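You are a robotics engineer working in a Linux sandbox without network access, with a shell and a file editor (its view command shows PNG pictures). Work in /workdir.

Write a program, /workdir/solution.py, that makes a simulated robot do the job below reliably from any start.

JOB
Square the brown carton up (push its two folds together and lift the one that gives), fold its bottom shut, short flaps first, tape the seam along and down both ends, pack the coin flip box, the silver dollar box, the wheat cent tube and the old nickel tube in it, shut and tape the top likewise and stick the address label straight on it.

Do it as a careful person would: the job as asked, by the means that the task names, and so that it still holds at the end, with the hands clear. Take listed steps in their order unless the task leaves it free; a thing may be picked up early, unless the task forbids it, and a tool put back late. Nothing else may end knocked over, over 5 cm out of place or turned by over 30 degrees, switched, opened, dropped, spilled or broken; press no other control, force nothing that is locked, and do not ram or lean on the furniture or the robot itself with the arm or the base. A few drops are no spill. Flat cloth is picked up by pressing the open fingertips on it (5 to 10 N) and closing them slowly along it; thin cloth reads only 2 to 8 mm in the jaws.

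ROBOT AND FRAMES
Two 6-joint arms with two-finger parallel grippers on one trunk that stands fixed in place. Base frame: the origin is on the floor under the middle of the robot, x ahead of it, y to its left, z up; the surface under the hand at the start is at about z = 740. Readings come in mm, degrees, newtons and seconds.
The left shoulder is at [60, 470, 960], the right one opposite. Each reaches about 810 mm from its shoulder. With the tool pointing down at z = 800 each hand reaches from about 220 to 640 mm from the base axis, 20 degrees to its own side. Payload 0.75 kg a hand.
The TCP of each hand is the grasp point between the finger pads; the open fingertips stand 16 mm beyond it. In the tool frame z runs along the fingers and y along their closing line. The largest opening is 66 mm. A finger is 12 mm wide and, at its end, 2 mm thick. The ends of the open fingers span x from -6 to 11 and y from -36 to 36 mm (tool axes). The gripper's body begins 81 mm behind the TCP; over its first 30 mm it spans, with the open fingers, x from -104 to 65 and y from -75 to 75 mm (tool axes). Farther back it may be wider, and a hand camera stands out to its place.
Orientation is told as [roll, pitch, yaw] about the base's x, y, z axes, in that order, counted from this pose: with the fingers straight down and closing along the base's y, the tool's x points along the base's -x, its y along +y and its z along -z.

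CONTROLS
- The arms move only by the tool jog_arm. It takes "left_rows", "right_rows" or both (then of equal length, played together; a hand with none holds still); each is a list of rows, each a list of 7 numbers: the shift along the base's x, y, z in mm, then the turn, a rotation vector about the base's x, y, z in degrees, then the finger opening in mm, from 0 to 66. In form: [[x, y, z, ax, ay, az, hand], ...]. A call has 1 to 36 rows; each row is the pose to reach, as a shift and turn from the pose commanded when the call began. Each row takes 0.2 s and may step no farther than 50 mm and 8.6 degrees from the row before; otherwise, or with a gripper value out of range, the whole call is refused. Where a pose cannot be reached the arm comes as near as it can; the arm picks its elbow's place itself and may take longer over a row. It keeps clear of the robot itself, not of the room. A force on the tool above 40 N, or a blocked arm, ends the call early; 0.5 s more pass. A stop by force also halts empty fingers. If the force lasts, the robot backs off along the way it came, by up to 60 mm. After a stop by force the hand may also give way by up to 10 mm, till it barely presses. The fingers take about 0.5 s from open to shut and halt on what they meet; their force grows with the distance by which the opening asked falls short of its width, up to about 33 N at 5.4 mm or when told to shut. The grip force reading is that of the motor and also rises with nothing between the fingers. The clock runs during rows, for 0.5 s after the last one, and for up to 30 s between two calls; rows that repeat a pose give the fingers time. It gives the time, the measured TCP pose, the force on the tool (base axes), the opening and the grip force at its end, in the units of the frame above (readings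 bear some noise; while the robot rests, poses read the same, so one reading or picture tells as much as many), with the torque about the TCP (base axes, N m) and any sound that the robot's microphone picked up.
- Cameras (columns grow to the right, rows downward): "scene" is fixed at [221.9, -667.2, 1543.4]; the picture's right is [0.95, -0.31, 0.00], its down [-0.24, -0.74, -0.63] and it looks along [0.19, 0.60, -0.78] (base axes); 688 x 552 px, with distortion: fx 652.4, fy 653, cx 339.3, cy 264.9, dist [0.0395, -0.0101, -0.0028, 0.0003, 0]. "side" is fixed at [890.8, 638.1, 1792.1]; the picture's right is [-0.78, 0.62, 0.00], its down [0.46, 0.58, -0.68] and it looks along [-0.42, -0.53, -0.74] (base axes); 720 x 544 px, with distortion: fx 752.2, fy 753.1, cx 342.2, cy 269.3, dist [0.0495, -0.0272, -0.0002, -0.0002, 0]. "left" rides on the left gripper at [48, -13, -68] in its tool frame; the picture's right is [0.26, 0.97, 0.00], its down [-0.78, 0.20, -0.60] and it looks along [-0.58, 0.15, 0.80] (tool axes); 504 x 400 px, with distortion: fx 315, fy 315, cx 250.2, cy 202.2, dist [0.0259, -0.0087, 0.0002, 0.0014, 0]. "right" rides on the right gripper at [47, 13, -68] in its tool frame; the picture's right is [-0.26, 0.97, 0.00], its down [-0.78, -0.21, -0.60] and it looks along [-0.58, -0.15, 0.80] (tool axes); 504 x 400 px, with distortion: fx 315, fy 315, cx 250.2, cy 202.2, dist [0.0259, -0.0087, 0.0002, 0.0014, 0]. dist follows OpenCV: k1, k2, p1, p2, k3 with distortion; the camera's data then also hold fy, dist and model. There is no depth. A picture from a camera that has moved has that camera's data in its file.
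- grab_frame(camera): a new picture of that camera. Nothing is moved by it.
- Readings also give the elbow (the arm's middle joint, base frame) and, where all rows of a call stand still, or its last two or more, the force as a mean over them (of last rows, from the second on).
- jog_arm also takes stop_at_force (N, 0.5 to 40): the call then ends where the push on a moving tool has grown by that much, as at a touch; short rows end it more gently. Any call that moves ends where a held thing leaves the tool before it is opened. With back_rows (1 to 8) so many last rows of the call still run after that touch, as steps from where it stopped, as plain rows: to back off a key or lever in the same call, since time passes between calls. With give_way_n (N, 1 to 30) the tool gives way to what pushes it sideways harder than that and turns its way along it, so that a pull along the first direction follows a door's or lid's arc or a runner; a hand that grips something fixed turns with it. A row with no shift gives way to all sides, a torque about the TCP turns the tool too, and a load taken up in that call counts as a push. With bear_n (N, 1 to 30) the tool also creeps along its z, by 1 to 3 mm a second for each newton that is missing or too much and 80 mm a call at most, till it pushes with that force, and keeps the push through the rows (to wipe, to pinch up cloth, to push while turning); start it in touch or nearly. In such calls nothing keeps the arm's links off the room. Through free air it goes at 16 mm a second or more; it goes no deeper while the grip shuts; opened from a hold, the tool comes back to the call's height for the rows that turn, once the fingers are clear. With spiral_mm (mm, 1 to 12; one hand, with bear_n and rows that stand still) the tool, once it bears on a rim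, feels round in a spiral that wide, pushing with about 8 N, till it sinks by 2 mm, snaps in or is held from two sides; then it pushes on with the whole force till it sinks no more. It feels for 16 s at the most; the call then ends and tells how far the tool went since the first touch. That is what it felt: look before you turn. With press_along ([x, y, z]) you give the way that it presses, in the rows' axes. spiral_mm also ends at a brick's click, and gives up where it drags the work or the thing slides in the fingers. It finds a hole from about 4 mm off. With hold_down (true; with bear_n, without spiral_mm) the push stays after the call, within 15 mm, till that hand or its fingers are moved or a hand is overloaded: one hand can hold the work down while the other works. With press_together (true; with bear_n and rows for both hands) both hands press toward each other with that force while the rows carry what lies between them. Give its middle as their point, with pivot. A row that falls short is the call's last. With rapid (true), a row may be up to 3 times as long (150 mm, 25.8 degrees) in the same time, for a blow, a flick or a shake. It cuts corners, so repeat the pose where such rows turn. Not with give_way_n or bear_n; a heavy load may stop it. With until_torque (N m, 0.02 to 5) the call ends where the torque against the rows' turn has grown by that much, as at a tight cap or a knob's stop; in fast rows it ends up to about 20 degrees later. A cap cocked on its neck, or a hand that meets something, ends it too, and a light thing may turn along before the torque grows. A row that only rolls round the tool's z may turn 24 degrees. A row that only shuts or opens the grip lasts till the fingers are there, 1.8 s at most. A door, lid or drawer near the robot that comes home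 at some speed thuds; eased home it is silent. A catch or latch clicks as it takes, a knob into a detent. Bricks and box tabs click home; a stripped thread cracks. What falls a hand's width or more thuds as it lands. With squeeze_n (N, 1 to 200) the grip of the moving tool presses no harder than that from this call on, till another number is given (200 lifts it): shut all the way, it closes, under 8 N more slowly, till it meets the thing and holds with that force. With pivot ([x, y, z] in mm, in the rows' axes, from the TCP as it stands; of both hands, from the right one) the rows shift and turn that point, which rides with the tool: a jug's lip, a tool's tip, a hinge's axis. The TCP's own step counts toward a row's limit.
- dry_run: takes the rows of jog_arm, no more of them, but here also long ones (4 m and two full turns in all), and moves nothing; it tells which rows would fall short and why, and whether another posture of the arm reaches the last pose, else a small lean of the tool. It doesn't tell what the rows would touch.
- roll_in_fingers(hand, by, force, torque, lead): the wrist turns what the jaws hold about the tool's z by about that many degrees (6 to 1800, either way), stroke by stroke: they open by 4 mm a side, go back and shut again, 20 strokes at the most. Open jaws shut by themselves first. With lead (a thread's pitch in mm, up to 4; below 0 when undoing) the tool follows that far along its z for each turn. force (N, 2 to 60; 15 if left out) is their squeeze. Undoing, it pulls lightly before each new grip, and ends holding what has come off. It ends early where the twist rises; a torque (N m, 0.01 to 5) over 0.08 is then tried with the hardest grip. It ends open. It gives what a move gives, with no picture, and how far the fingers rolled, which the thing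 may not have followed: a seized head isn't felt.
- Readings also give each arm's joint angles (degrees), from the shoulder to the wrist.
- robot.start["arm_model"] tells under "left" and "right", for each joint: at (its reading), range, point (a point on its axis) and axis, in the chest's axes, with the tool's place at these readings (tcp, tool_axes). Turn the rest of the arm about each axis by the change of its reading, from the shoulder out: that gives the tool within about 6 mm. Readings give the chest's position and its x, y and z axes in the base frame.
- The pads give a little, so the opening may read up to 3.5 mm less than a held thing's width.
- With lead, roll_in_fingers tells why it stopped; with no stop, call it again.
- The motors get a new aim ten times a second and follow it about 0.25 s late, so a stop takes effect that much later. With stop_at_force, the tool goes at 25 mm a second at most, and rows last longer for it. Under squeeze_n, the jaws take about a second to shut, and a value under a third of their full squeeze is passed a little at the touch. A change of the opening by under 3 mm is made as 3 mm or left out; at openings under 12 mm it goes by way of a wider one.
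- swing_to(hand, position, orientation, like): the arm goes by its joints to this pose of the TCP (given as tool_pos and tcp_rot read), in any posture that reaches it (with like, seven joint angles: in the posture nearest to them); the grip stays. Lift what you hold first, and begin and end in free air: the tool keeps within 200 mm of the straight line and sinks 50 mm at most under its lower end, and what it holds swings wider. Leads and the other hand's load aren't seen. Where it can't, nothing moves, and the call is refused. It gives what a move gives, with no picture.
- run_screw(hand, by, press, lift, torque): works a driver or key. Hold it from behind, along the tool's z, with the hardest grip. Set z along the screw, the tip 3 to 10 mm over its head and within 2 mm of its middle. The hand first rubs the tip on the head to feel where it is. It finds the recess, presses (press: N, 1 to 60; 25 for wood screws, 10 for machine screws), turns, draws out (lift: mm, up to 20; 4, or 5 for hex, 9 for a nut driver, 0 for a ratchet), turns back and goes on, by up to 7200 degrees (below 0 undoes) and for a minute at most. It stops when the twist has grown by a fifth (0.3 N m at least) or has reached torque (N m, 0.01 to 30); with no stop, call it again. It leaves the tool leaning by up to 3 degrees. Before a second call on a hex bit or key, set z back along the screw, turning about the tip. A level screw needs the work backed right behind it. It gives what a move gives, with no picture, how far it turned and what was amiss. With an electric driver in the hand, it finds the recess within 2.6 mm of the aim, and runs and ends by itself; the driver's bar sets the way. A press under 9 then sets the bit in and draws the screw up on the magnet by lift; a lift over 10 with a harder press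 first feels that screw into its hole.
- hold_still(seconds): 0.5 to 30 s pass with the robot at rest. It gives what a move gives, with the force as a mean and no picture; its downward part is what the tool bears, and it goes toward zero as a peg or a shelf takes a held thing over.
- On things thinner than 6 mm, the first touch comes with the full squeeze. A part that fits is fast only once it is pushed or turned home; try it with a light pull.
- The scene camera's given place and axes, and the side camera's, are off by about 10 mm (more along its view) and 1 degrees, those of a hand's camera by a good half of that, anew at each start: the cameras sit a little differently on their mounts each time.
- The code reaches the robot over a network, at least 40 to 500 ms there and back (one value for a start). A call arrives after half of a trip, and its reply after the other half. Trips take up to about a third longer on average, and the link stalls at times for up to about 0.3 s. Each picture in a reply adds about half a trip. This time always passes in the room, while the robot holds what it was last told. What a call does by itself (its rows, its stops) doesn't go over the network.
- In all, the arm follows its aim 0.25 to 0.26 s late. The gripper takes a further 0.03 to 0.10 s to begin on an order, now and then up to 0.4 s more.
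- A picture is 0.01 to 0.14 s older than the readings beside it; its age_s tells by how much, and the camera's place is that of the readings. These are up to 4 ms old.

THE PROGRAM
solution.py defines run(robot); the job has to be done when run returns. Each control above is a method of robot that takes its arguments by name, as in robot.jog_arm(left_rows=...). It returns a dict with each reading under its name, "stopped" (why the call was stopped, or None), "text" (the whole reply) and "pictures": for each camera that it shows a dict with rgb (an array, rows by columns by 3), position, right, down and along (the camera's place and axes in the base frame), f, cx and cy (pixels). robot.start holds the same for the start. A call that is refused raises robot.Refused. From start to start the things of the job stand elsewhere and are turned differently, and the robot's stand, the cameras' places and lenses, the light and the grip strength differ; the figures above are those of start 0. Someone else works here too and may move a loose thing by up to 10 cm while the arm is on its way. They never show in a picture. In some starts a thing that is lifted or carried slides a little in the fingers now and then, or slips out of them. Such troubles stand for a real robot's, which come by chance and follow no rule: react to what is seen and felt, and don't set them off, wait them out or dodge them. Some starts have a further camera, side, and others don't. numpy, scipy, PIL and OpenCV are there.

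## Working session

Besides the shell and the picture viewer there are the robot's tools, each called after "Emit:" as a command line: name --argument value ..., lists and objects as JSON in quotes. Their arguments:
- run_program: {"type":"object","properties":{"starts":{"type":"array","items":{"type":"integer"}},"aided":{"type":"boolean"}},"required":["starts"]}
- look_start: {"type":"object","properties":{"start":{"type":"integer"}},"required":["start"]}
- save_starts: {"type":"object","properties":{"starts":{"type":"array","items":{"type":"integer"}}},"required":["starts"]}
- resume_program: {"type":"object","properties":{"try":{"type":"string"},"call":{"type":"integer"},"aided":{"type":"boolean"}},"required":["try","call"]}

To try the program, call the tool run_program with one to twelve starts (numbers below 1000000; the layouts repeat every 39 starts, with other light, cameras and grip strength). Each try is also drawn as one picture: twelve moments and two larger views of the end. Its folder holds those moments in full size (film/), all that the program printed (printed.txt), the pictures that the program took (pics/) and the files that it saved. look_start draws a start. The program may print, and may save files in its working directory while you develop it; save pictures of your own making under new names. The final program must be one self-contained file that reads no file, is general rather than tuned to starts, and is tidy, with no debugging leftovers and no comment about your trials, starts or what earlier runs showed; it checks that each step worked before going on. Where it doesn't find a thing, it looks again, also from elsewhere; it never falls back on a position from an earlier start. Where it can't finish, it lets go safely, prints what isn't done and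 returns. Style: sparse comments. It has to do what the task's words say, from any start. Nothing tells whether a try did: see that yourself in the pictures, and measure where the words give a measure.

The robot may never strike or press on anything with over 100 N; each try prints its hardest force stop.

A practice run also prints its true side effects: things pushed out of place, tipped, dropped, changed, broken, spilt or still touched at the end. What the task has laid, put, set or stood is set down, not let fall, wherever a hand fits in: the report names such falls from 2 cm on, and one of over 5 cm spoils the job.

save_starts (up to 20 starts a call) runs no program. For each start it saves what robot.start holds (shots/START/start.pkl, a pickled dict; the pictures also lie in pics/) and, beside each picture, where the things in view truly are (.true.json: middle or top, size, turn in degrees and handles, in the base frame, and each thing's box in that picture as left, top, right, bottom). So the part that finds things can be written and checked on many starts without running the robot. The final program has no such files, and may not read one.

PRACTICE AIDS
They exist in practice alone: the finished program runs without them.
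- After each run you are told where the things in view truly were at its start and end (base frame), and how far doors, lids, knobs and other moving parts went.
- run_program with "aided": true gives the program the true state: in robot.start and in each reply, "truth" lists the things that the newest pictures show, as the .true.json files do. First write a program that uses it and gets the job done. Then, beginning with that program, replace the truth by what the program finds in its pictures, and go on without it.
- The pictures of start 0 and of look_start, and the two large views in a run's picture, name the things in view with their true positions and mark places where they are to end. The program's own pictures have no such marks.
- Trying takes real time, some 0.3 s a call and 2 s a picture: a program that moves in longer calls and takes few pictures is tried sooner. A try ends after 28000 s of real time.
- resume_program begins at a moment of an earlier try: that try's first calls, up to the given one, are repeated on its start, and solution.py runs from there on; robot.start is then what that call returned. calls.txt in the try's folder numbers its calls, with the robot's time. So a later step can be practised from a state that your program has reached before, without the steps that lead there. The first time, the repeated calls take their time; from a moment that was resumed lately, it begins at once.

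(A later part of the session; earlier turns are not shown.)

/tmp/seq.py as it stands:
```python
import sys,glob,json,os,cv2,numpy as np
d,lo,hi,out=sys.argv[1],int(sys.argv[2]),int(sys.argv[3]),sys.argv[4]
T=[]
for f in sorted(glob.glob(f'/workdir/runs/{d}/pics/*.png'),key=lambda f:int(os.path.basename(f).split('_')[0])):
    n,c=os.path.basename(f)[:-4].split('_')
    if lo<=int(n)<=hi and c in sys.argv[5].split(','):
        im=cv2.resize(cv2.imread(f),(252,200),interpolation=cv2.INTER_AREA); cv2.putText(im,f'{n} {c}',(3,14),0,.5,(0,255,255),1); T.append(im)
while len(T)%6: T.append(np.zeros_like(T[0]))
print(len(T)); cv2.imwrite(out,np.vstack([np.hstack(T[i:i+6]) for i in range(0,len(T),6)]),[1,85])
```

View /workdir/runs/123_start325/film.png

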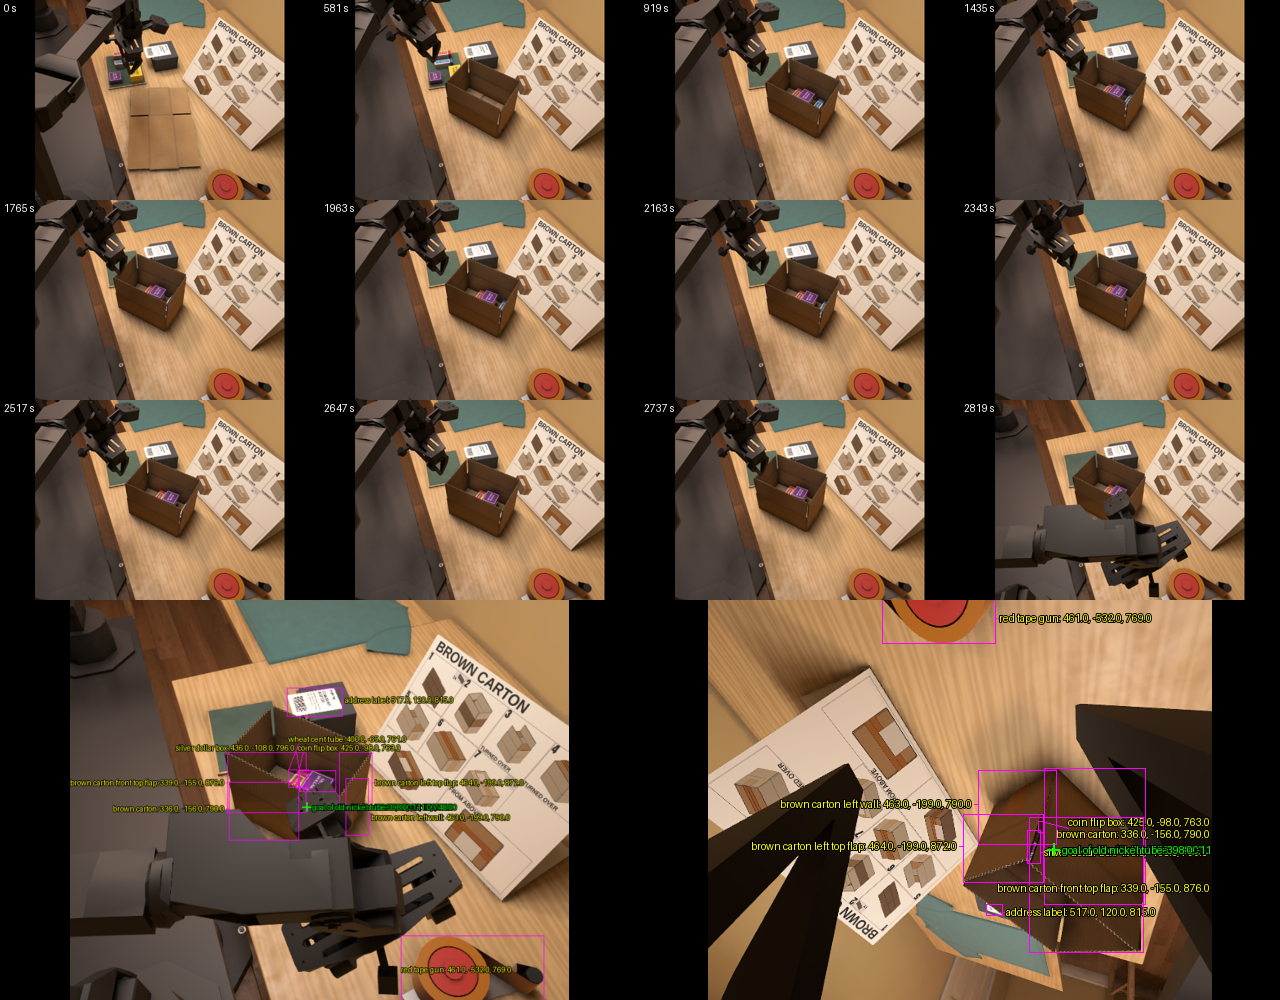

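View /workdir/runs/123_start328/film.png

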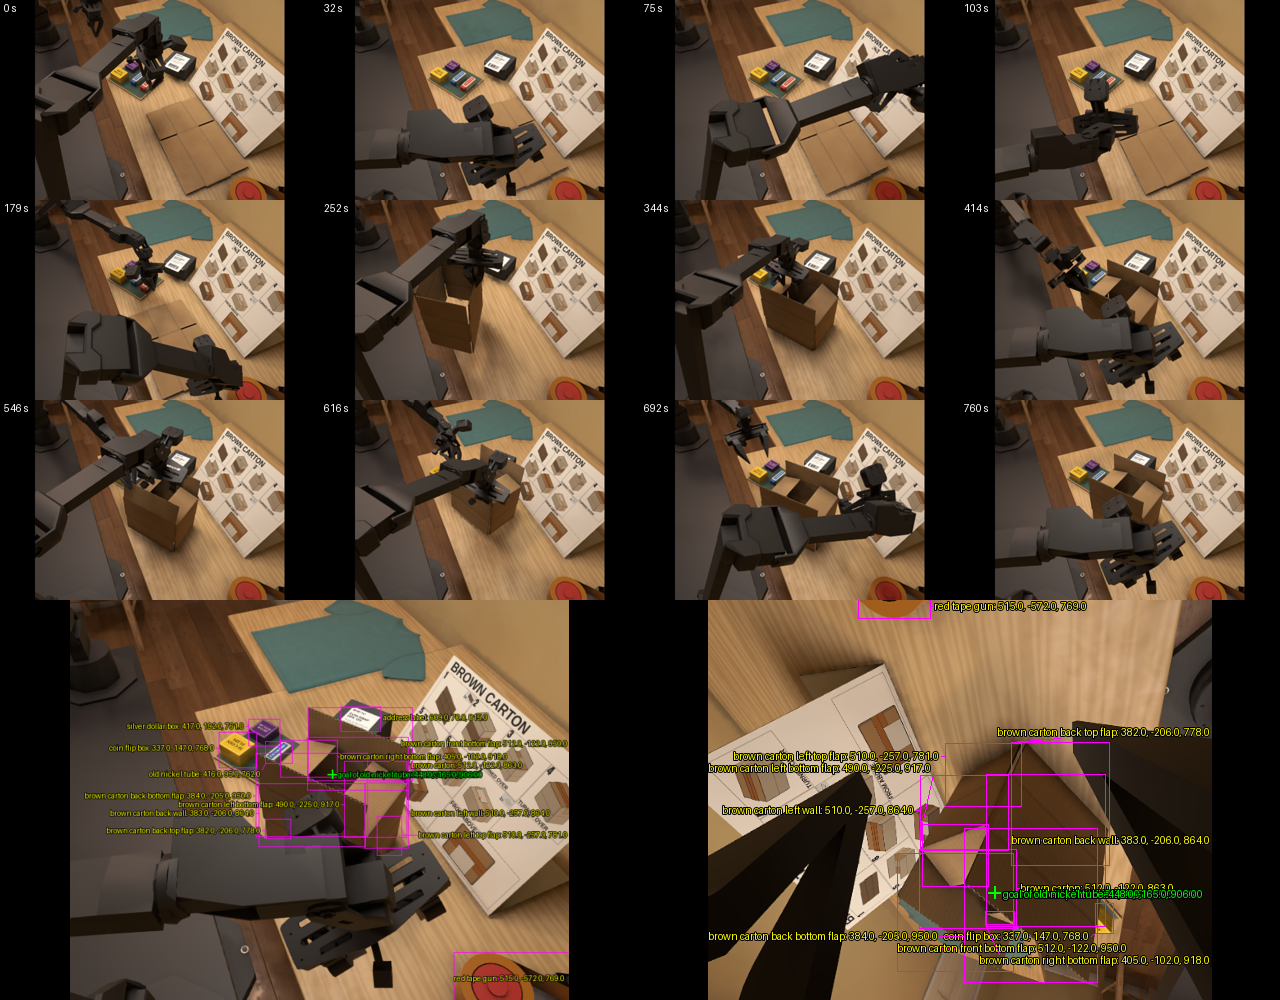

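View /workdir/runs/123_start333/film.png

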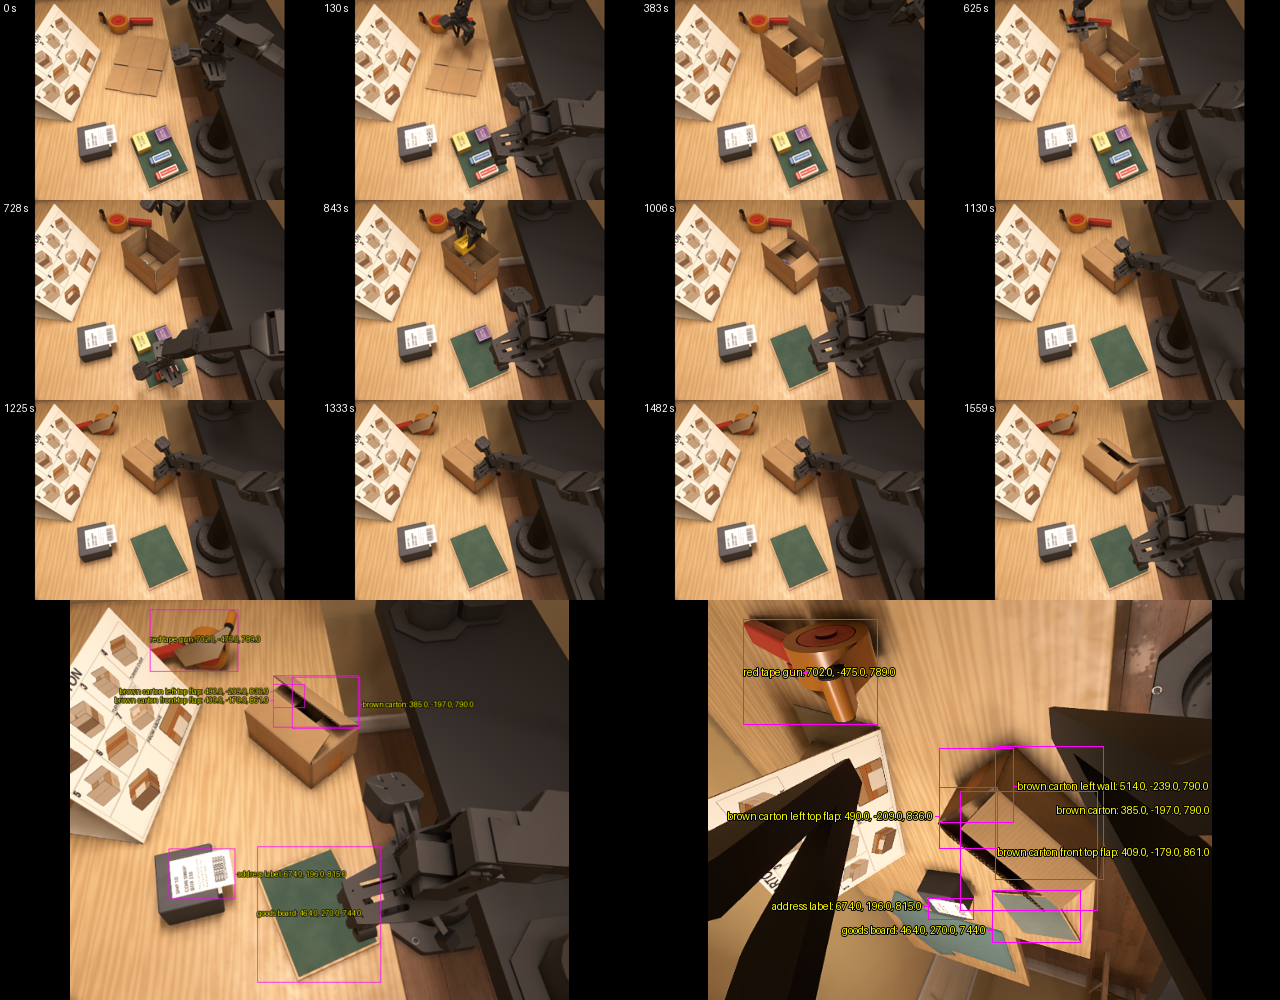

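```bash
cd /workdir && ls tools; python3 /tmp/seq.py 123_start325 425 600 v/a.jpg left,right,side; python3 /tmp/seq.py 123_start328 125 330 v/b.jpg left,right; awk '{printf "%s:%s:%s ", $1,$2,substr($4,1,2)}' runs/123_start328/calls.txt | cut -c1500-6000; grep -n "def see_box" -A75 src/f_job.py; grep -n "def check_box" -A25 src/f_job.py
```

```text
ba.py
brief.sh
build.py
crop.py
design.py
dry.py
ends.py
fake.py
fakeall.sh
final.py
fitarm.py
full.sh
gunview.py
hand.py
heard.py
kp.py
lay.py
layouts.py
mont.py
mosaic.py
o.sh
o2.sh
ortho.py
pm.py
res.sh
rests.py
rr.py
shots.py
show.py
sub.py
tfind.py
tplan.py
track.py
verify.py
w.py
ws.py
42
18
8:349.9:jo 129:350.3:gr 130:350.9:gr 131:351.5:gr 132:355.5:jo 133:357.1:jo 134:360.0:jo 135:362.1:jo 136:365.5:jo 137:365.9:gr 138:368.8:jo 139:370.0:sw 140:370.5:gr 141:371.1:gr 142:371.7:gr 143:376.9:jo 144:378.5:jo 145:381.5:jo 146:384.1:jo 147:387.4:jo 148:387.9:gr 149:391.2:jo 150:392.4:sw 151:392.8:gr 152:393.4:gr 153:394.1:gr 154:400.9:jo 155:403.4:jo 156:404.6:sw 157:406.1:jo 158:407.5:jo 159:408.8:jo 160:410.1:jo 161:412.5:jo 162:414.2:jo 163:418.5:jo 164:422.4:jo 165:424.2:jo 166:427.1:jo 167:429.6:jo 168:432.5:jo 169:434.6:jo 170:435.9:jo 171:437.5:jo 172:439.4:jo 173:440.6:sw 174:442.3:jo 175:444.2:jo 176:445.4:sw 177:449.8:jo 178:451.5:jo 179:455.7:jo 180:458.0:jo 181:463.0:jo 182:463.5:gr 183:468.9:jo 184:469.3:gr 185:469.9:gr 186:470.5:gr 187:481.6:jo 188:483.3:jo 189:488.1:jo 190:490.1:jo 191:492.4:jo 192:500.6:jo 193:503.6:jo 194:505.6:jo 195:511.0:jo 196:511.5:gr 197:516.9:jo 198:517.3:gr 199:517.9:gr 200:518.5:gr 201:525.3:jo 202:528.0:jo 203:529.6:jo 204:530.9:jo 205:532.2:jo 206:533.5:jo 207:535.9:jo 208:537.6:jo 209:542.2:jo 210:545.7:jo 211:547.4:jo 212:549.4:jo 213:550.7:jo 214:552.5:jo 215:554.4:jo 216:555.6:sw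 217:557.4:jo 218:559.3:jo 219:560.5:sw 220:565.6:jo 221:567.4:jo 222:571.3:jo 223:573.3:jo 224:578.3:jo 225:578.8:gr 226:584.1:jo 227:584.6:gr 228:585.3:gr 229:585.9:gr 230:593.2:jo 231:596.0:jo 232:597.6:jo 233:599.9:jo 234:601.7:jo 235:605.2:jo 236:608.9:jo 237:610.6:jo 238:613.6:jo 239:616.2:jo 240:619.1:jo 241:621.2:jo 242:622.6:jo 243:624.4:jo 244:626.3:jo 245:627.5:sw 246:629.2:jo 247:631.1:jo 248:632.3:sw 249:636.5:jo 250:638.2:jo 251:642.4:jo 252:644.4:jo 253:649.3:jo 254:649.8:gr 255:655.2:jo 256:655.6:gr 257:656.2:gr 258:656.8:gr 259:667.8:jo 260:669.6:jo 261:674.1:jo 262:675.9:jo 263:678.2:jo 264:686.6:jo 265:689.8:jo 266:691.8:jo 267:697.2:jo 268:697.6:gr 269:703.0:jo 270:703.4:gr 271:704.0:gr 272:704.7:gr 273:711.5:jo 274:714.3:jo 275:715.8:jo 276:717.2:jo 277:718.5:jo 278:720.9:jo 279:722.7:jo 280:727.3:jo 281:731.1:jo 282:732.8:jo 283:735.0:jo 284:736.4:jo 285:738.1:jo 286:740.1:jo 287:741.2:sw 288:743.0:jo 289:744.9:jo 290:746.0:sw 291:751.2:jo 292:752.9:jo 293:757.1:jo 294:759.4:jo 
232:    def see_box(self, expected, arms=None, taped=False):
233-        """The standing carton, sought round the place where it should be and with the flaps that it should have."""
234-        self.things['carton'] = [expected.block]
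235-        for i, views in enumerate(self.looks(expected.at(0, 0, -10), arms or self.arms, right_turn=62 * taped)):
236-            for reach in (40, 130)[i > 0:]:
237-                found = fit_box(views, expected, reach, taped)
238-                if found.match > LEAST_MATCH + 3 * (reach == 40) - i:
239-                    self.note_box(found.pose, expected.height)
240-                    return views
241-        raise Failed('the carton is not to be seen')
242-
243-    def see_roll(self):
244-        """Finds the carton with its bottom taped, on whichever side it rests."""
245-        middle = level(self.box.rim, TABLE + 100)
246-        self.things['carton'] = [block(level(middle, TABLE), self.box.azimuth, (250, 250, 175))]
247-        grid = self.box.pose[:3] + lattice(range(-130, 131, 10), range(-130, 131, 10), range(-40, 41, 5))
248-        for views in self.looks(middle, self.arms, 420):
249-            found = [search(views, rolled(quarters), grid, (6, 6, 3), keep=2) for quarters in range(4)]
250-            second, best = np.argsort([f.score for f in found])[-2:]
251-            if found[best].match > 11 and found[best].score > 1.4 * found[second].score:
252-                self.quarters, box = best, upright_flaps(found[best].pose, UPRIGHT)
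253-                if best == 2:
254-                    return self.note_box(fit_box(views, box, 10, False).pose, UPRIGHT)
255-                return self.note_box(shut(box).pose, UPSIDE_DOWN)
256-        raise Failed('the carton is not to be seen')
257-
258-    def check_box(self, *arms, taped=False):
259-        """Raises if the cameras, from where they are, see the carton elsewhere than before."""
260-        found = fit_box(self.pictures(*arms), self.box, 120, taped)
261-        say('  check box', found.pose, found.match)
262-        if found.match > LEAST_MATCH and norm((found.pose - self.box.pose)[:3] * (1, 1, 2)) > 12:
263-            self.note_box(found.pose, self.box.height)
264-            raise Failed('the carton has been moved')
265-
266-    def tape_shares(self):
267-        """Looks at the shut carton, and tells how much of the right end, the seam and the left end is taped."""
268-        views = self.see_box(shut(self.box), taped=True)
269-        box, shares = self.box, []
270-        for points, normal, arm in (([box.at(-112, 0, -d) for d in (12, 17, 22, 27)], -box.along, self.right),
271-                                    ([box.at(a, 0, 2) for a in range(-100, 101, 10)], Z, None),
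272-                                    ([box.at(112, 0, -d) for d in (12, 17, 22, 27)], box.along, self.left)):
273-            tint = tape_tint(views, box, np.array(points), normal)
274-            if arm and np.isnan(tint).any():
275-                turn = np.clip(wrap(azimuth_of(-normal) - azimuth_of(points[0] - arm.shoulder)), -70, 70)
276-                tint = tape_tint(views + self.view_from(arm, points[0], turn, 270, 40), box, np.array(points), normal)
277-            say('  tape', (100 * tint).round())
278-            shares.append(np.mean(~(tint < 0.09)))
279-        return shares
280-
281-    def seen_inside(self, name):
282-        """Whether the right hand, from above the open carton, sees a good's colour in it."""
283-        views = self.view_from(self.right, self.box.at(0, 0, -90), dip=80)
284-        for view in views:
285-            view.wood = 0.6 * view.wood
286-        return shows(views, name, self.box.rim + lattice(range(-66, 67, 3), range(-99, 100, 3), [0]) @ about(2, self.box.azimuth - 90).T)
287-
288-    def label_on_feeder(self):
289-        """One clear view of the bare feeder settles it, since the lifted label may cover the feeder in others."""
290-        pose = self.places['feeder']
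291-        spots = level(pose, TABLE + 75) + lattice(range(-14, 51, 4), range(-30, 31, 4), [0]) @ about(2, pose[2]).T
292-        white = np.array([view.colour('white', 1)[view.pixels(spots)] for view in self.pictures(self.left)])
293-        say('  label on feeder', (white > 25).mean(1).round(2), (white < -10).mean(1).round(2))
294-        return (white > 25).mean(1).max() > 0.3 > (white < -10).mean(1).max()
295-
296-    def see_label(self):
297-        """Where the label lies on the carton (along, across and turn), or None unless it lies flat."""
298-        views, box = self.see_box(self.box, taped=True), self.box
299-        found = search(views, lying(LABEL, box.height + 3), np.r_[box.pose[:3]] + lattice(
300-            range(-70, 71, 7), range(-70, 71, 7), range(-40, 41, 8)), (4, 4, 4))
301-        off = level(found.pose - box.pose[:3])
302-        say('  label', off @ box.along, off @ box.across, found.pose[2] - box.azimuth, found.match)
303-        return vec(off @ box.along, off @ box.across, found.pose[2] - box.azimuth) if found.match > 35 else None
304-
305-
306-LEAST_MATCH = 13
307-
258:    def check_box(self, *arms, taped=False):
259-        """Raises if the cameras, from where they are, see the carton elsewhere than before."""
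260-        found = fit_box(self.pictures(*arms), self.box, 120, taped)
261-        say('  check box', found.pose, found.match)
262-        if found.match > LEAST_MATCH and norm((found.pose - self.box.pose)[:3] * (1, 1, 2)) > 12:
263-            self.note_box(found.pose, self.box.height)
264-            raise Failed('the carton has been moved')
265-
266-    def tape_shares(self):
267-        """Looks at the shut carton, and tells how much of the right end, the seam and the left end is taped."""
268-        views = self.see_box(shut(self.box), taped=True)
269-        box, shares = self.box, []
270-        for points, normal, arm in (([box.at(-112, 0, -d) for d in (12, 17, 22, 27)], -box.along, self.right),
271-                                    ([box.at(a, 0, 2) for a in range(-100, 101, 10)], Z, None),
272-                                    ([box.at(112, 0, -d) for d in (12, 17, 22, 27)], box.along, self.left)):
273-            tint = tape_tint(views, box, np.array(points), normal)
274-            if arm and np.isnan(tint).any():
275-                turn = np.clip(wrap(azimuth_of(-normal) - azimuth_of(points[0] - arm.shoulder)), -70, 70)
276-                tint = tape_tint(views + self.view_from(arm, points[0], turn, 270, 40), box, np.array(points), normal)
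277-            say('  tape', (100 * tint).round())
278-            shares.append(np.mean(~(tint < 0.09)))
279-        return shares
280-
281-    def seen_inside(self, name):
282-        """Whether the right hand, from above the open carton, sees a good's colour in it."""
283-        views = self.view_from(self.right, self.box.at(0, 0, -90), dip=80)
```

View /workdir/v/a.jpg

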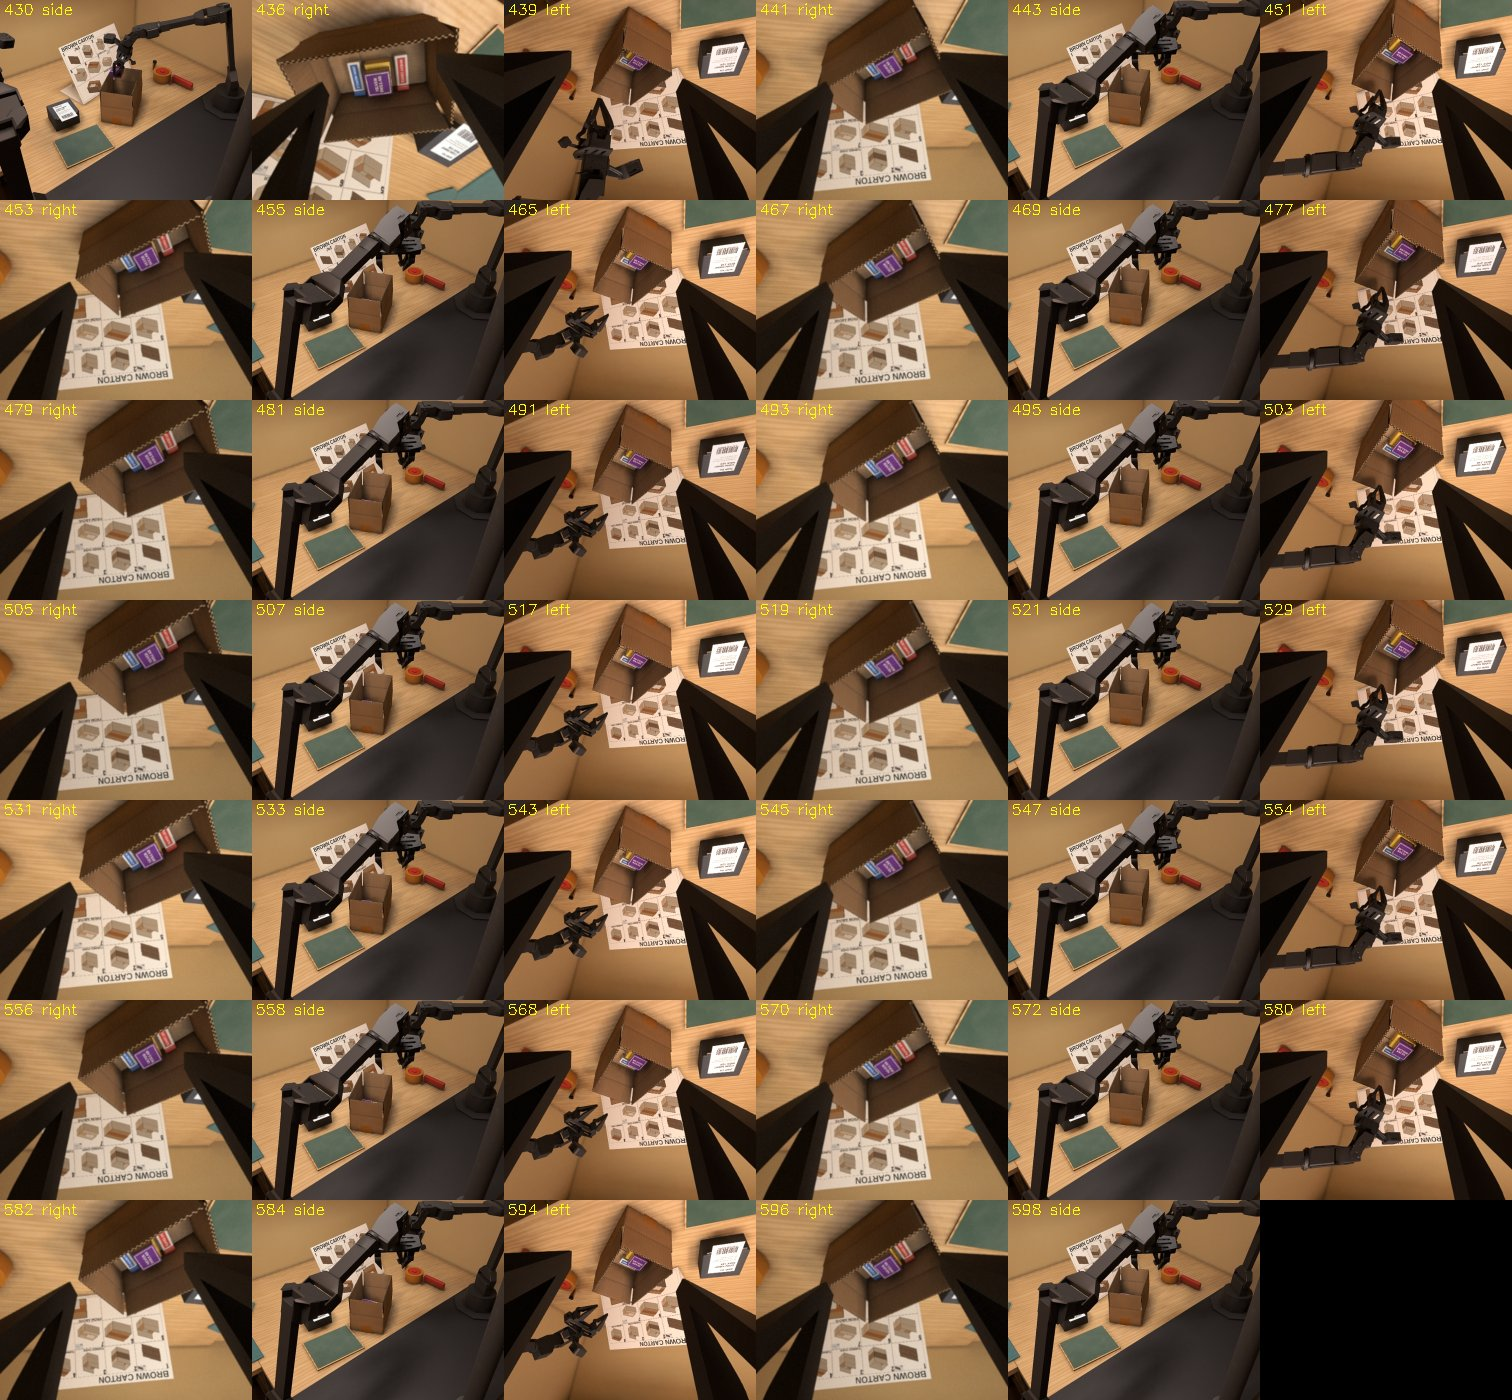

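View /workdir/v/b.jpg

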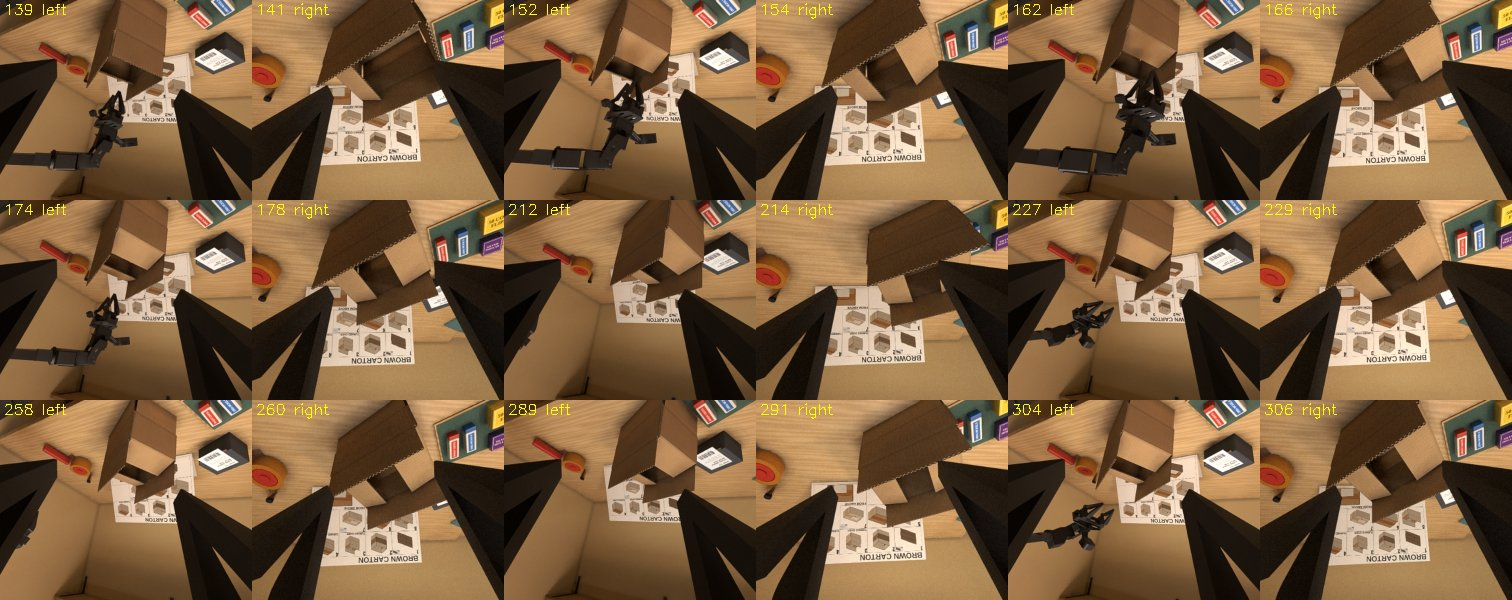

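```bash
cd /workdir && ls runs/123_start325 | head; grep -n "def short_fold_ways" -B32 -A75 src/d_ways.py; grep -n "def closing_eases" -A25 src/e_plan.py; grep -n "def note_box" -A10 src/*.py; python3 - <<'E'
import cv2,numpy as np
R='runs/123_start325/pics/';Q='runs/123_start328/pics/'
def c(f,x,y,w=200,h=170): 
    im=cv2.imread(f); return cv2.resize(im[y:y+h,x:x+w],(500,425),interpolation=cv2.INTER_CUBIC)
a=np.hstack([c(R+'436_right.png',40,0,420,357),c(R+'442_scene.png',220,170,260,221),c(R+'454_scene.png',220,170,260,221)])
b=np.hstack([c(Q+'179_scene.png',220,160,260,221),c(Q+'178_right.png',100,0,330,280),c(Q+'215_scene.png',220,160,260,221)])
cv2.imwrite('v/a.jpg',np.clip(np.vstack([a,b])*1.35,0,255).astype(np.uint8))
E
```

```text
calls.txt
film
film.png
pics
printed.txt
solution.py
89-    for by_left, by_right in ((3 * Z - 15 * a, 15 * Z + 10 * a), (90 * Z - 40 * a, 50 * Z + 30 * a)):
90-        ways.append((shifted(ways[17][0], by_left, push=NONE), shifted(ways[17][1], by_right, push=NONE)))
91-    return [list(run) for run in zip(*ways)]
92-
93-
94-def standing_ways(pose, box, twist):
95-    """Ways to pinch the lying carton by its uppermost bottom flap, and to stand it on its top flaps at a place."""
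96-    x, y, azimuth, shear = pose
97-    t = heading(azimuth + 90)
98-    R = pointing(heading(azimuth + 90 + twist), -Z)
99-    p = vec(x, y, TABLE + 2) + 150 * (heading(azimuth) * cos(shear) + Z * sin(shear)) - 100 * t
100-    before, halfway = (Way(p - back + up * Z, turned(-dip * heading(azimuth + twist)) @ R, 44)
101-                       for back, up, dip in ((25 * R[:, 2] + 22 * t, 7, 25), (5 * t, 5, 17)))
102-    reach = [shifted(before, 70 * Z), before, halfway, Way(p, R, 44)]
103-    end = box.near.hinge + 52 * Z
104-    spin = (box.azimuth - azimuth) % 360 - 360
105-    middle = end + 30 * t + 85 * Z
106-
107-    def carried(point, pitch, turn):
108-        return Way(point, about(2, turn) @ turned(-pitch * heading(azimuth)) @ R, 0, 0.9 * Z)
109-
110-    carry = [carried(p + 55 * Z + k * (middle - p - 55 * Z) + 48 * sin(180 * k) * Z, 90 * k, 0) for k in np.linspace(0, 1, 7)]
111-    carry += [carried(0.5 * (middle + end) + 42 * Z, 90, spin / 2), carried(end + 75 * Z, 90, spin)]
112-    return reach, carry + [carried(end + 25 * Z, 90, spin), carried(end, 90, spin)._replace(push=NONE)]
113-
114-
115-def lifting_ways(box, place, lean, side):
116-    """Ways to pinch the standing carton by its near flap, and to set it down again at a place."""
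117-    here, there = (Way(b.near.hinge + 52 * Z, turned(lean * b.across) @ pointing(-Z, side * b.across), 44) for b in (box, place))
118-    return [shifted(here, 65 * Z), here], [shifted(way, 30 * Z, width=0, push=0.9 * Z) for way in (here, there)] + [there._replace(width=0)]
119-
120-
121:def short_fold_ways(box, flap):
122-    """Ways to pinch a short flap, and to bend it in, first pinched and then under one fingertip.
123-
124-    The pushes point down, so that the light carton is pressed on the table and not shoved along it."""
125-    side, aside = np.sign(flap.inward @ box.along), 15 * box.across
126-
127-    def axes(angle):
128-        return pointing(-flap.out(angle), side * flap.out(angle + 90))
129-
130-    def push(angle):
131-        return 9.5 * (0.15 * cos(angle) * flap.inward - Z) / (sin(angle) + 0.15 * cos(angle) ** 2)
132-
133-    def pinched(angle, radius, width, force=NONE):
134-        return Way(flap.hinge + aside + radius * flap.out(angle), axes(angle), width, force)
135-
136-    def pressed(angle, tilt, width, lean=0):
137-        R = turned(-lean * box.along) @ axes(tilt)
138-        return touch(flap.back(angle, 44) + aside, R, width, push(angle), tip=vec(0, -side * width / 2, 16))
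139-
140-    start = min(flap.angle, 41)
141-    bend = [pinched(a, 60, 0, -3 * Z + (push(45) + 3 * Z) * np.clip((a - 25) / 20, 0, 1))
142-            for a in np.linspace(start, 45, int((45 - start) / 4) + 2)[1:]]
143-    bend += [pressed(*row) for row in ((47, 43, 13), (49, 41, 16), (51, 39, 20), (54, 34, 25), (57, 29, 30),
144-                                       (60, 24, 35), (63, 19, 40), (68, 15, 44), (73, 11, 44, 2), (78, 7, 44, 4),
145-                                       (83, 3, 44, 6), (88, 0, 44, 8))]
146-    bend += [pressed(a, 0, 44, 10) for a in (93, 99, 104, 110, 115, 115)]
147-    away = pressed(90, 0, 44, 10)._replace(push=NONE)
148-    return [pinched(start, 110, 48), pinched(start, 60, 48)], bend + [away, shifted(away, 85 * Z)]
149-
150-
151-def crease_ways(box, flap):
152-    """Ways to straddle a short wall, to squeeze its flap against it so that the crease sets, and to let go."""
153-    R = turned(-10 * box.along) @ pointing(-Z, flap.inward * np.sign(flap.inward @ box.along))
154-
155-    def at(inward, up, width, force=0):
156-        return Way(flap.hinge + 15 * box.across + inward * flap.inward + up * Z - 16 * R[:, 2], R, width, -force * Z)
157-
158-    return ([at(10, 100, 60), at(10, 25, 60), at(10, -5, 60, 3), at(10, -28, 60, 6)],
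159-            [at(8, -28, width, 6) for width in (50, 40, 32, 26, 20)], [at(8, -28, 50, 4), at(8, 0, 50), at(8, 94, 50)])
160-
161-
162-def corner(box, flap, angle, width=0, push=NONE, back=0):
163-    """The left hand at the left corner of a long flap."""
164-    tilt = 50 if box.height > UPRIGHT else 40
165-    z = -box.along * sin(tilt) - flap.out(angle) * cos(tilt)
166-    return Way(flap.hinge + 77 * box.along + 61 * flap.out(angle) - back * z,
167-               pointing(z, np.cross(box.along, flap.out(angle))), width, push)
168-
169-
170-def near_flap_ways(box):
171-    """The left hand bends the near flap half way, and the right one takes over and presses it shut."""
172-    flap, R = box.near, leaning(box.azimuth - 90, 20)
173-
174-    def pressed(angle, share=1):
175-        return touch(flap.back(angle, 50) - 45 * box.along, R, 0, -share * 8 / sin(angle) * Z)
176-
177-    start = min(flap.angle, 45)
178-    return ([corner(box, flap, start, 36, back=back) for back in (80, 0)],
179-            [corner(box, flap, a, 0, -5 * Z) for a in np.linspace(start, 50, int((50 - start) / 5) + 2)[1:]],
180-            [shifted(pressed(50, 0), 90 * Z), pressed(40, 0), pressed(50, 0.5), pressed(52)],
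181-            [corner(box, flap, 50, 25, back=back) for back in (0, 0, 0, 70)], [pressed(a) for a in range(55, 91, 5)])
182-
183-
184-def far_flap_ways(box):
185-    """The left hand bends the far flap shut and ends with a fingertip on each side of the seam."""
186-    flap = box.far
187-
188-    def pressed(angle, tilt, width):
189-        level_hand = corner(box, flap, 0)
190-        tip = level_hand.p + level_hand.R @ vec(7, 0, 16) - flap.hinge
191-        R = corner(box, flap, tilt).R
192-        side = np.sign(R[:, 1] @ flap.out(tilt + 90))
193-        return touch(flap.back(angle, tip[2]) + (tip @ box.along) * box.along, R, width,
194-                     -400 / tip[2] / sin(angle) * Z, tip=vec(7, -side * width / 2, 16))
195-
196-    start = min(flap.angle, 50)
61:    def closing_eases(self, box):
62-        left, right = self.arms
63-        around = box.at(0, 0, TABLE + 4 - box.height) + outline((-113, 113), (-78, 78), 0, 40)[:, 0] @ about(2, box.azimuth).T
64-        yield self.gaps(around, ('table', 'carton')).min() / 25
65-        yield min(self.footing(box.at(65, -75)) / 15, self.footing(box.at(110, -75)) / 50 + 1)
66-        pinch, bend, meet, _, press = near_flap_ways(box)
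67-        yield self.ease(left, pinch + bend[-1:])
68-        pinch, bend = far_flap_ways(box)
69-        yield self.ease(left, pinch + bend[::5] + side_hold_ways(box, bend[-1], 70, 140)[::2])
70-        yield self.ease(right, meet[::2] + press[-1:])
71-        for flap in (box.left, box.right):
72-            pinch, bend = short_fold_ways(box, flap)
73-            yield self.ease(right, pinch + bend[4::6] + crease_ways(box, flap)[0][::3])
74-        yield self.taping_ease(box, DIPPED, 0)
75-
76-    def taping_ease(self, box, grip, lean):
77-        runs = tape_ways(box, grip, lean)
78-        return self.ease(self.right, runs[0] + runs[2][::3] + runs[3][2:] + runs[4][:6] + runs[7], ('carton', 'gun'), held=gun_balls(grip))
79-
80-    def taping(self, box, grip):
81-        """Runs of the gun, which leans a little where the arm cannot hold it upright."""
82-        lean, ease = cheapest(range(-12, 13, 2), lambda c: [self.taping_ease(box, grip, c)], lambda c: abs(c) / 12)
83-        if ease < 0:
84-            raise Failed('the tape gun cannot be led along the seam')
85-        return tape_ways(box, grip, lean)
86-
src/f_job.py:222:    def note_box(self, pose, height):
src/f_job.py-223-        self.box = Box(pose, height)
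src/f_job.py-224-        self.things['carton'] = [self.box.block]
src/f_job.py-225-
src/f_job.py-226-    def see_gun(self):
src/f_job.py-227-        """How the gun sits in the right hand, as the left hand on the seam sees it."""
src/f_job.py-228-        found = search([self.picture('left')], held_gun(*self.right.pose), lattice(range(-35, 26, 5), range(10, 76, 2)), (3, 1.2))
src/f_job.py-229-        say('  gun in hand', found.pose, found.match)
src/f_job.py-230-        return found
src/f_job.py-231-
src/f_job.py-232-    def see_box(self, expected, arms=None, taped=False):
```

View /workdir/v/a.jpg

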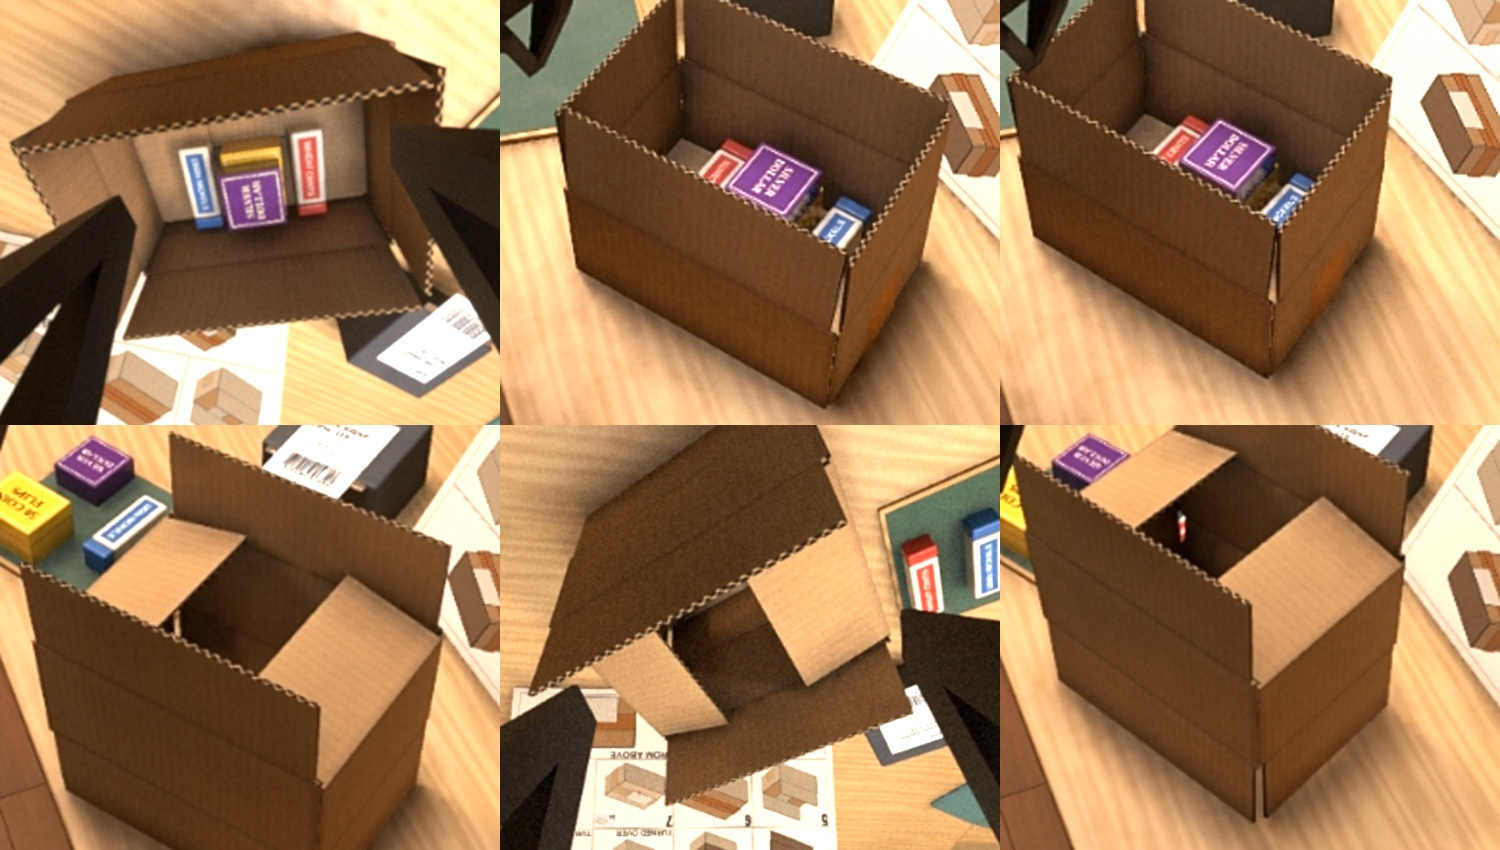

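```bash
cd /workdir && for d in runs/123_start*; do echo $d $(stat -c %y $d/solution.py | cut -c12-19) $(stat -c %y $d/film.png | cut -c12-19) $(stat -c %y $(ls $d/pics/*.png | head -1) | cut -c12-19); done; sed -n 196,203p src/d_ways.py; grep -n "box" runs/120_start203/printed.txt runs/120_start2{05,11}/printed.txt 2>/dev/null | grep -v check | cut -c1-170 | head -60; grep -n "def move" -A22 src/a_base.py | head -80; cat tools/final.py | head -30
```

```text
runs/123_start324 14:30:47 00:00:00 00:00:00
runs/123_start325 14:30:50 00:00:00 00:00:00
runs/123_start326 14:31:18 00:00:00 00:00:00
runs/123_start327 14:30:52 00:00:00 00:00:00
runs/123_start328 14:30:48 00:00:00 00:00:00
runs/123_start329 14:31:23 00:00:00 00:00:00
runs/123_start330 14:31:18 00:00:00 00:00:00
runs/123_start331 14:31:21 00:00:00 00:00:00
runs/123_start332 14:30:21 00:00:00 00:00:00
runs/123_start333 14:30:19 00:00:00 00:00:00
runs/123_start334 14:30:21 00:00:00 00:00:00
runs/123_start335 14:30:20 00:00:00 00:00:00
    start = min(flap.angle, 50)
    bend = [corner(box, flap, a, 0, -3 * Z + (pressed(55, 55, 0).push + 3 * Z) * np.clip((a - 35) / 20, 0, 1))
            for a in np.linspace(start, 55, int((55 - start) / 5) + 2)[1:]]
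    bend += [pressed(55 + i, 55 - 5 * i, max(13, 6 + 6 * i)) for i in range(1, 8)]
    bend += [pressed(65 + 5 * i, max(0, 15 - 4 * i), 50) for i in range(6)]
    return [corner(box, flap, start, 36, back=back) for back in (80, 0)], bend + [bend[-1]._replace(push=-18 * Z)]


371:    def move(self, arm, *ways, **options):
372-        self.move_both({arm: ways}, **options)
373-
374:    def move_both(self, runs, step=25, turn=6, rest=1, **options):
375-        """Goes in straight lines from pose to pose, the arms in step with each other."""
376-        steps = {arm: [] for arm in runs}
377-        at = {arm: arm.way for arm in runs}
378-        for ways in zip(*runs.values()):
379-            to = {arm: Way(w.p, w.R, at[arm].width if w.width is None else w.width, wrench(w.push))
380-                  for arm, w in zip(runs, ways)}
381-            n = int(max(max(norm(b.p - a.p) / step, norm(turn_of(b.R @ a.R.T)) / turn, norm((b.push - a.push)[:3]) / 3)
382-                        for a, b in zip(at.values(), to.values())) + 0.999) or 1
383-            for arm in runs:
384-                a, b = at[arm], to[arm]
385-                for k in np.arange(1, n + 1) / n:
386-                    q = arm.solve(a.p + k * (b.p - a.p), turned(k * turn_of(b.R @ a.R.T)) @ a.R)
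387-                    if slack(q) < -3 or abs(q - (steps[arm][-1][0] if steps[arm] else arm.goal)).max() > 90:
388-                        raise Failed(f'the {arm.name} arm cannot follow that line')
389-                    steps[arm].append((q, b.width, a.push + k * (b.push - a.push)))
390-            at = to
391-        self.play(steps, rest, **options)
392-
393-    def grip(self, arm, width, **options):
394-        self.move(arm, arm.way._replace(width=width), rest=2, **options)
395-        return arm.opening
396-
"""writes the self-contained solution.py"""
import re,glob,ast
src='\n\n'.join(open(f).read() for f in sorted(glob.glob('/workdir/src/[a-z]_*.py')))
lines=[l for l in src.split('\n') if not re.match(r'\s*say\(',l) and l.strip()!='z0 = right.tip[2]']
src='\n'.join(lines)
src=re.sub(r'except Failed as trouble:\n(\s+)(?!job\.)',r'except Failed:\n\1',src)
ast.parse(src); assert 'say(' not in src
open('/workdir/solution.py','w').write(src); print(len(lines),'lines')
```

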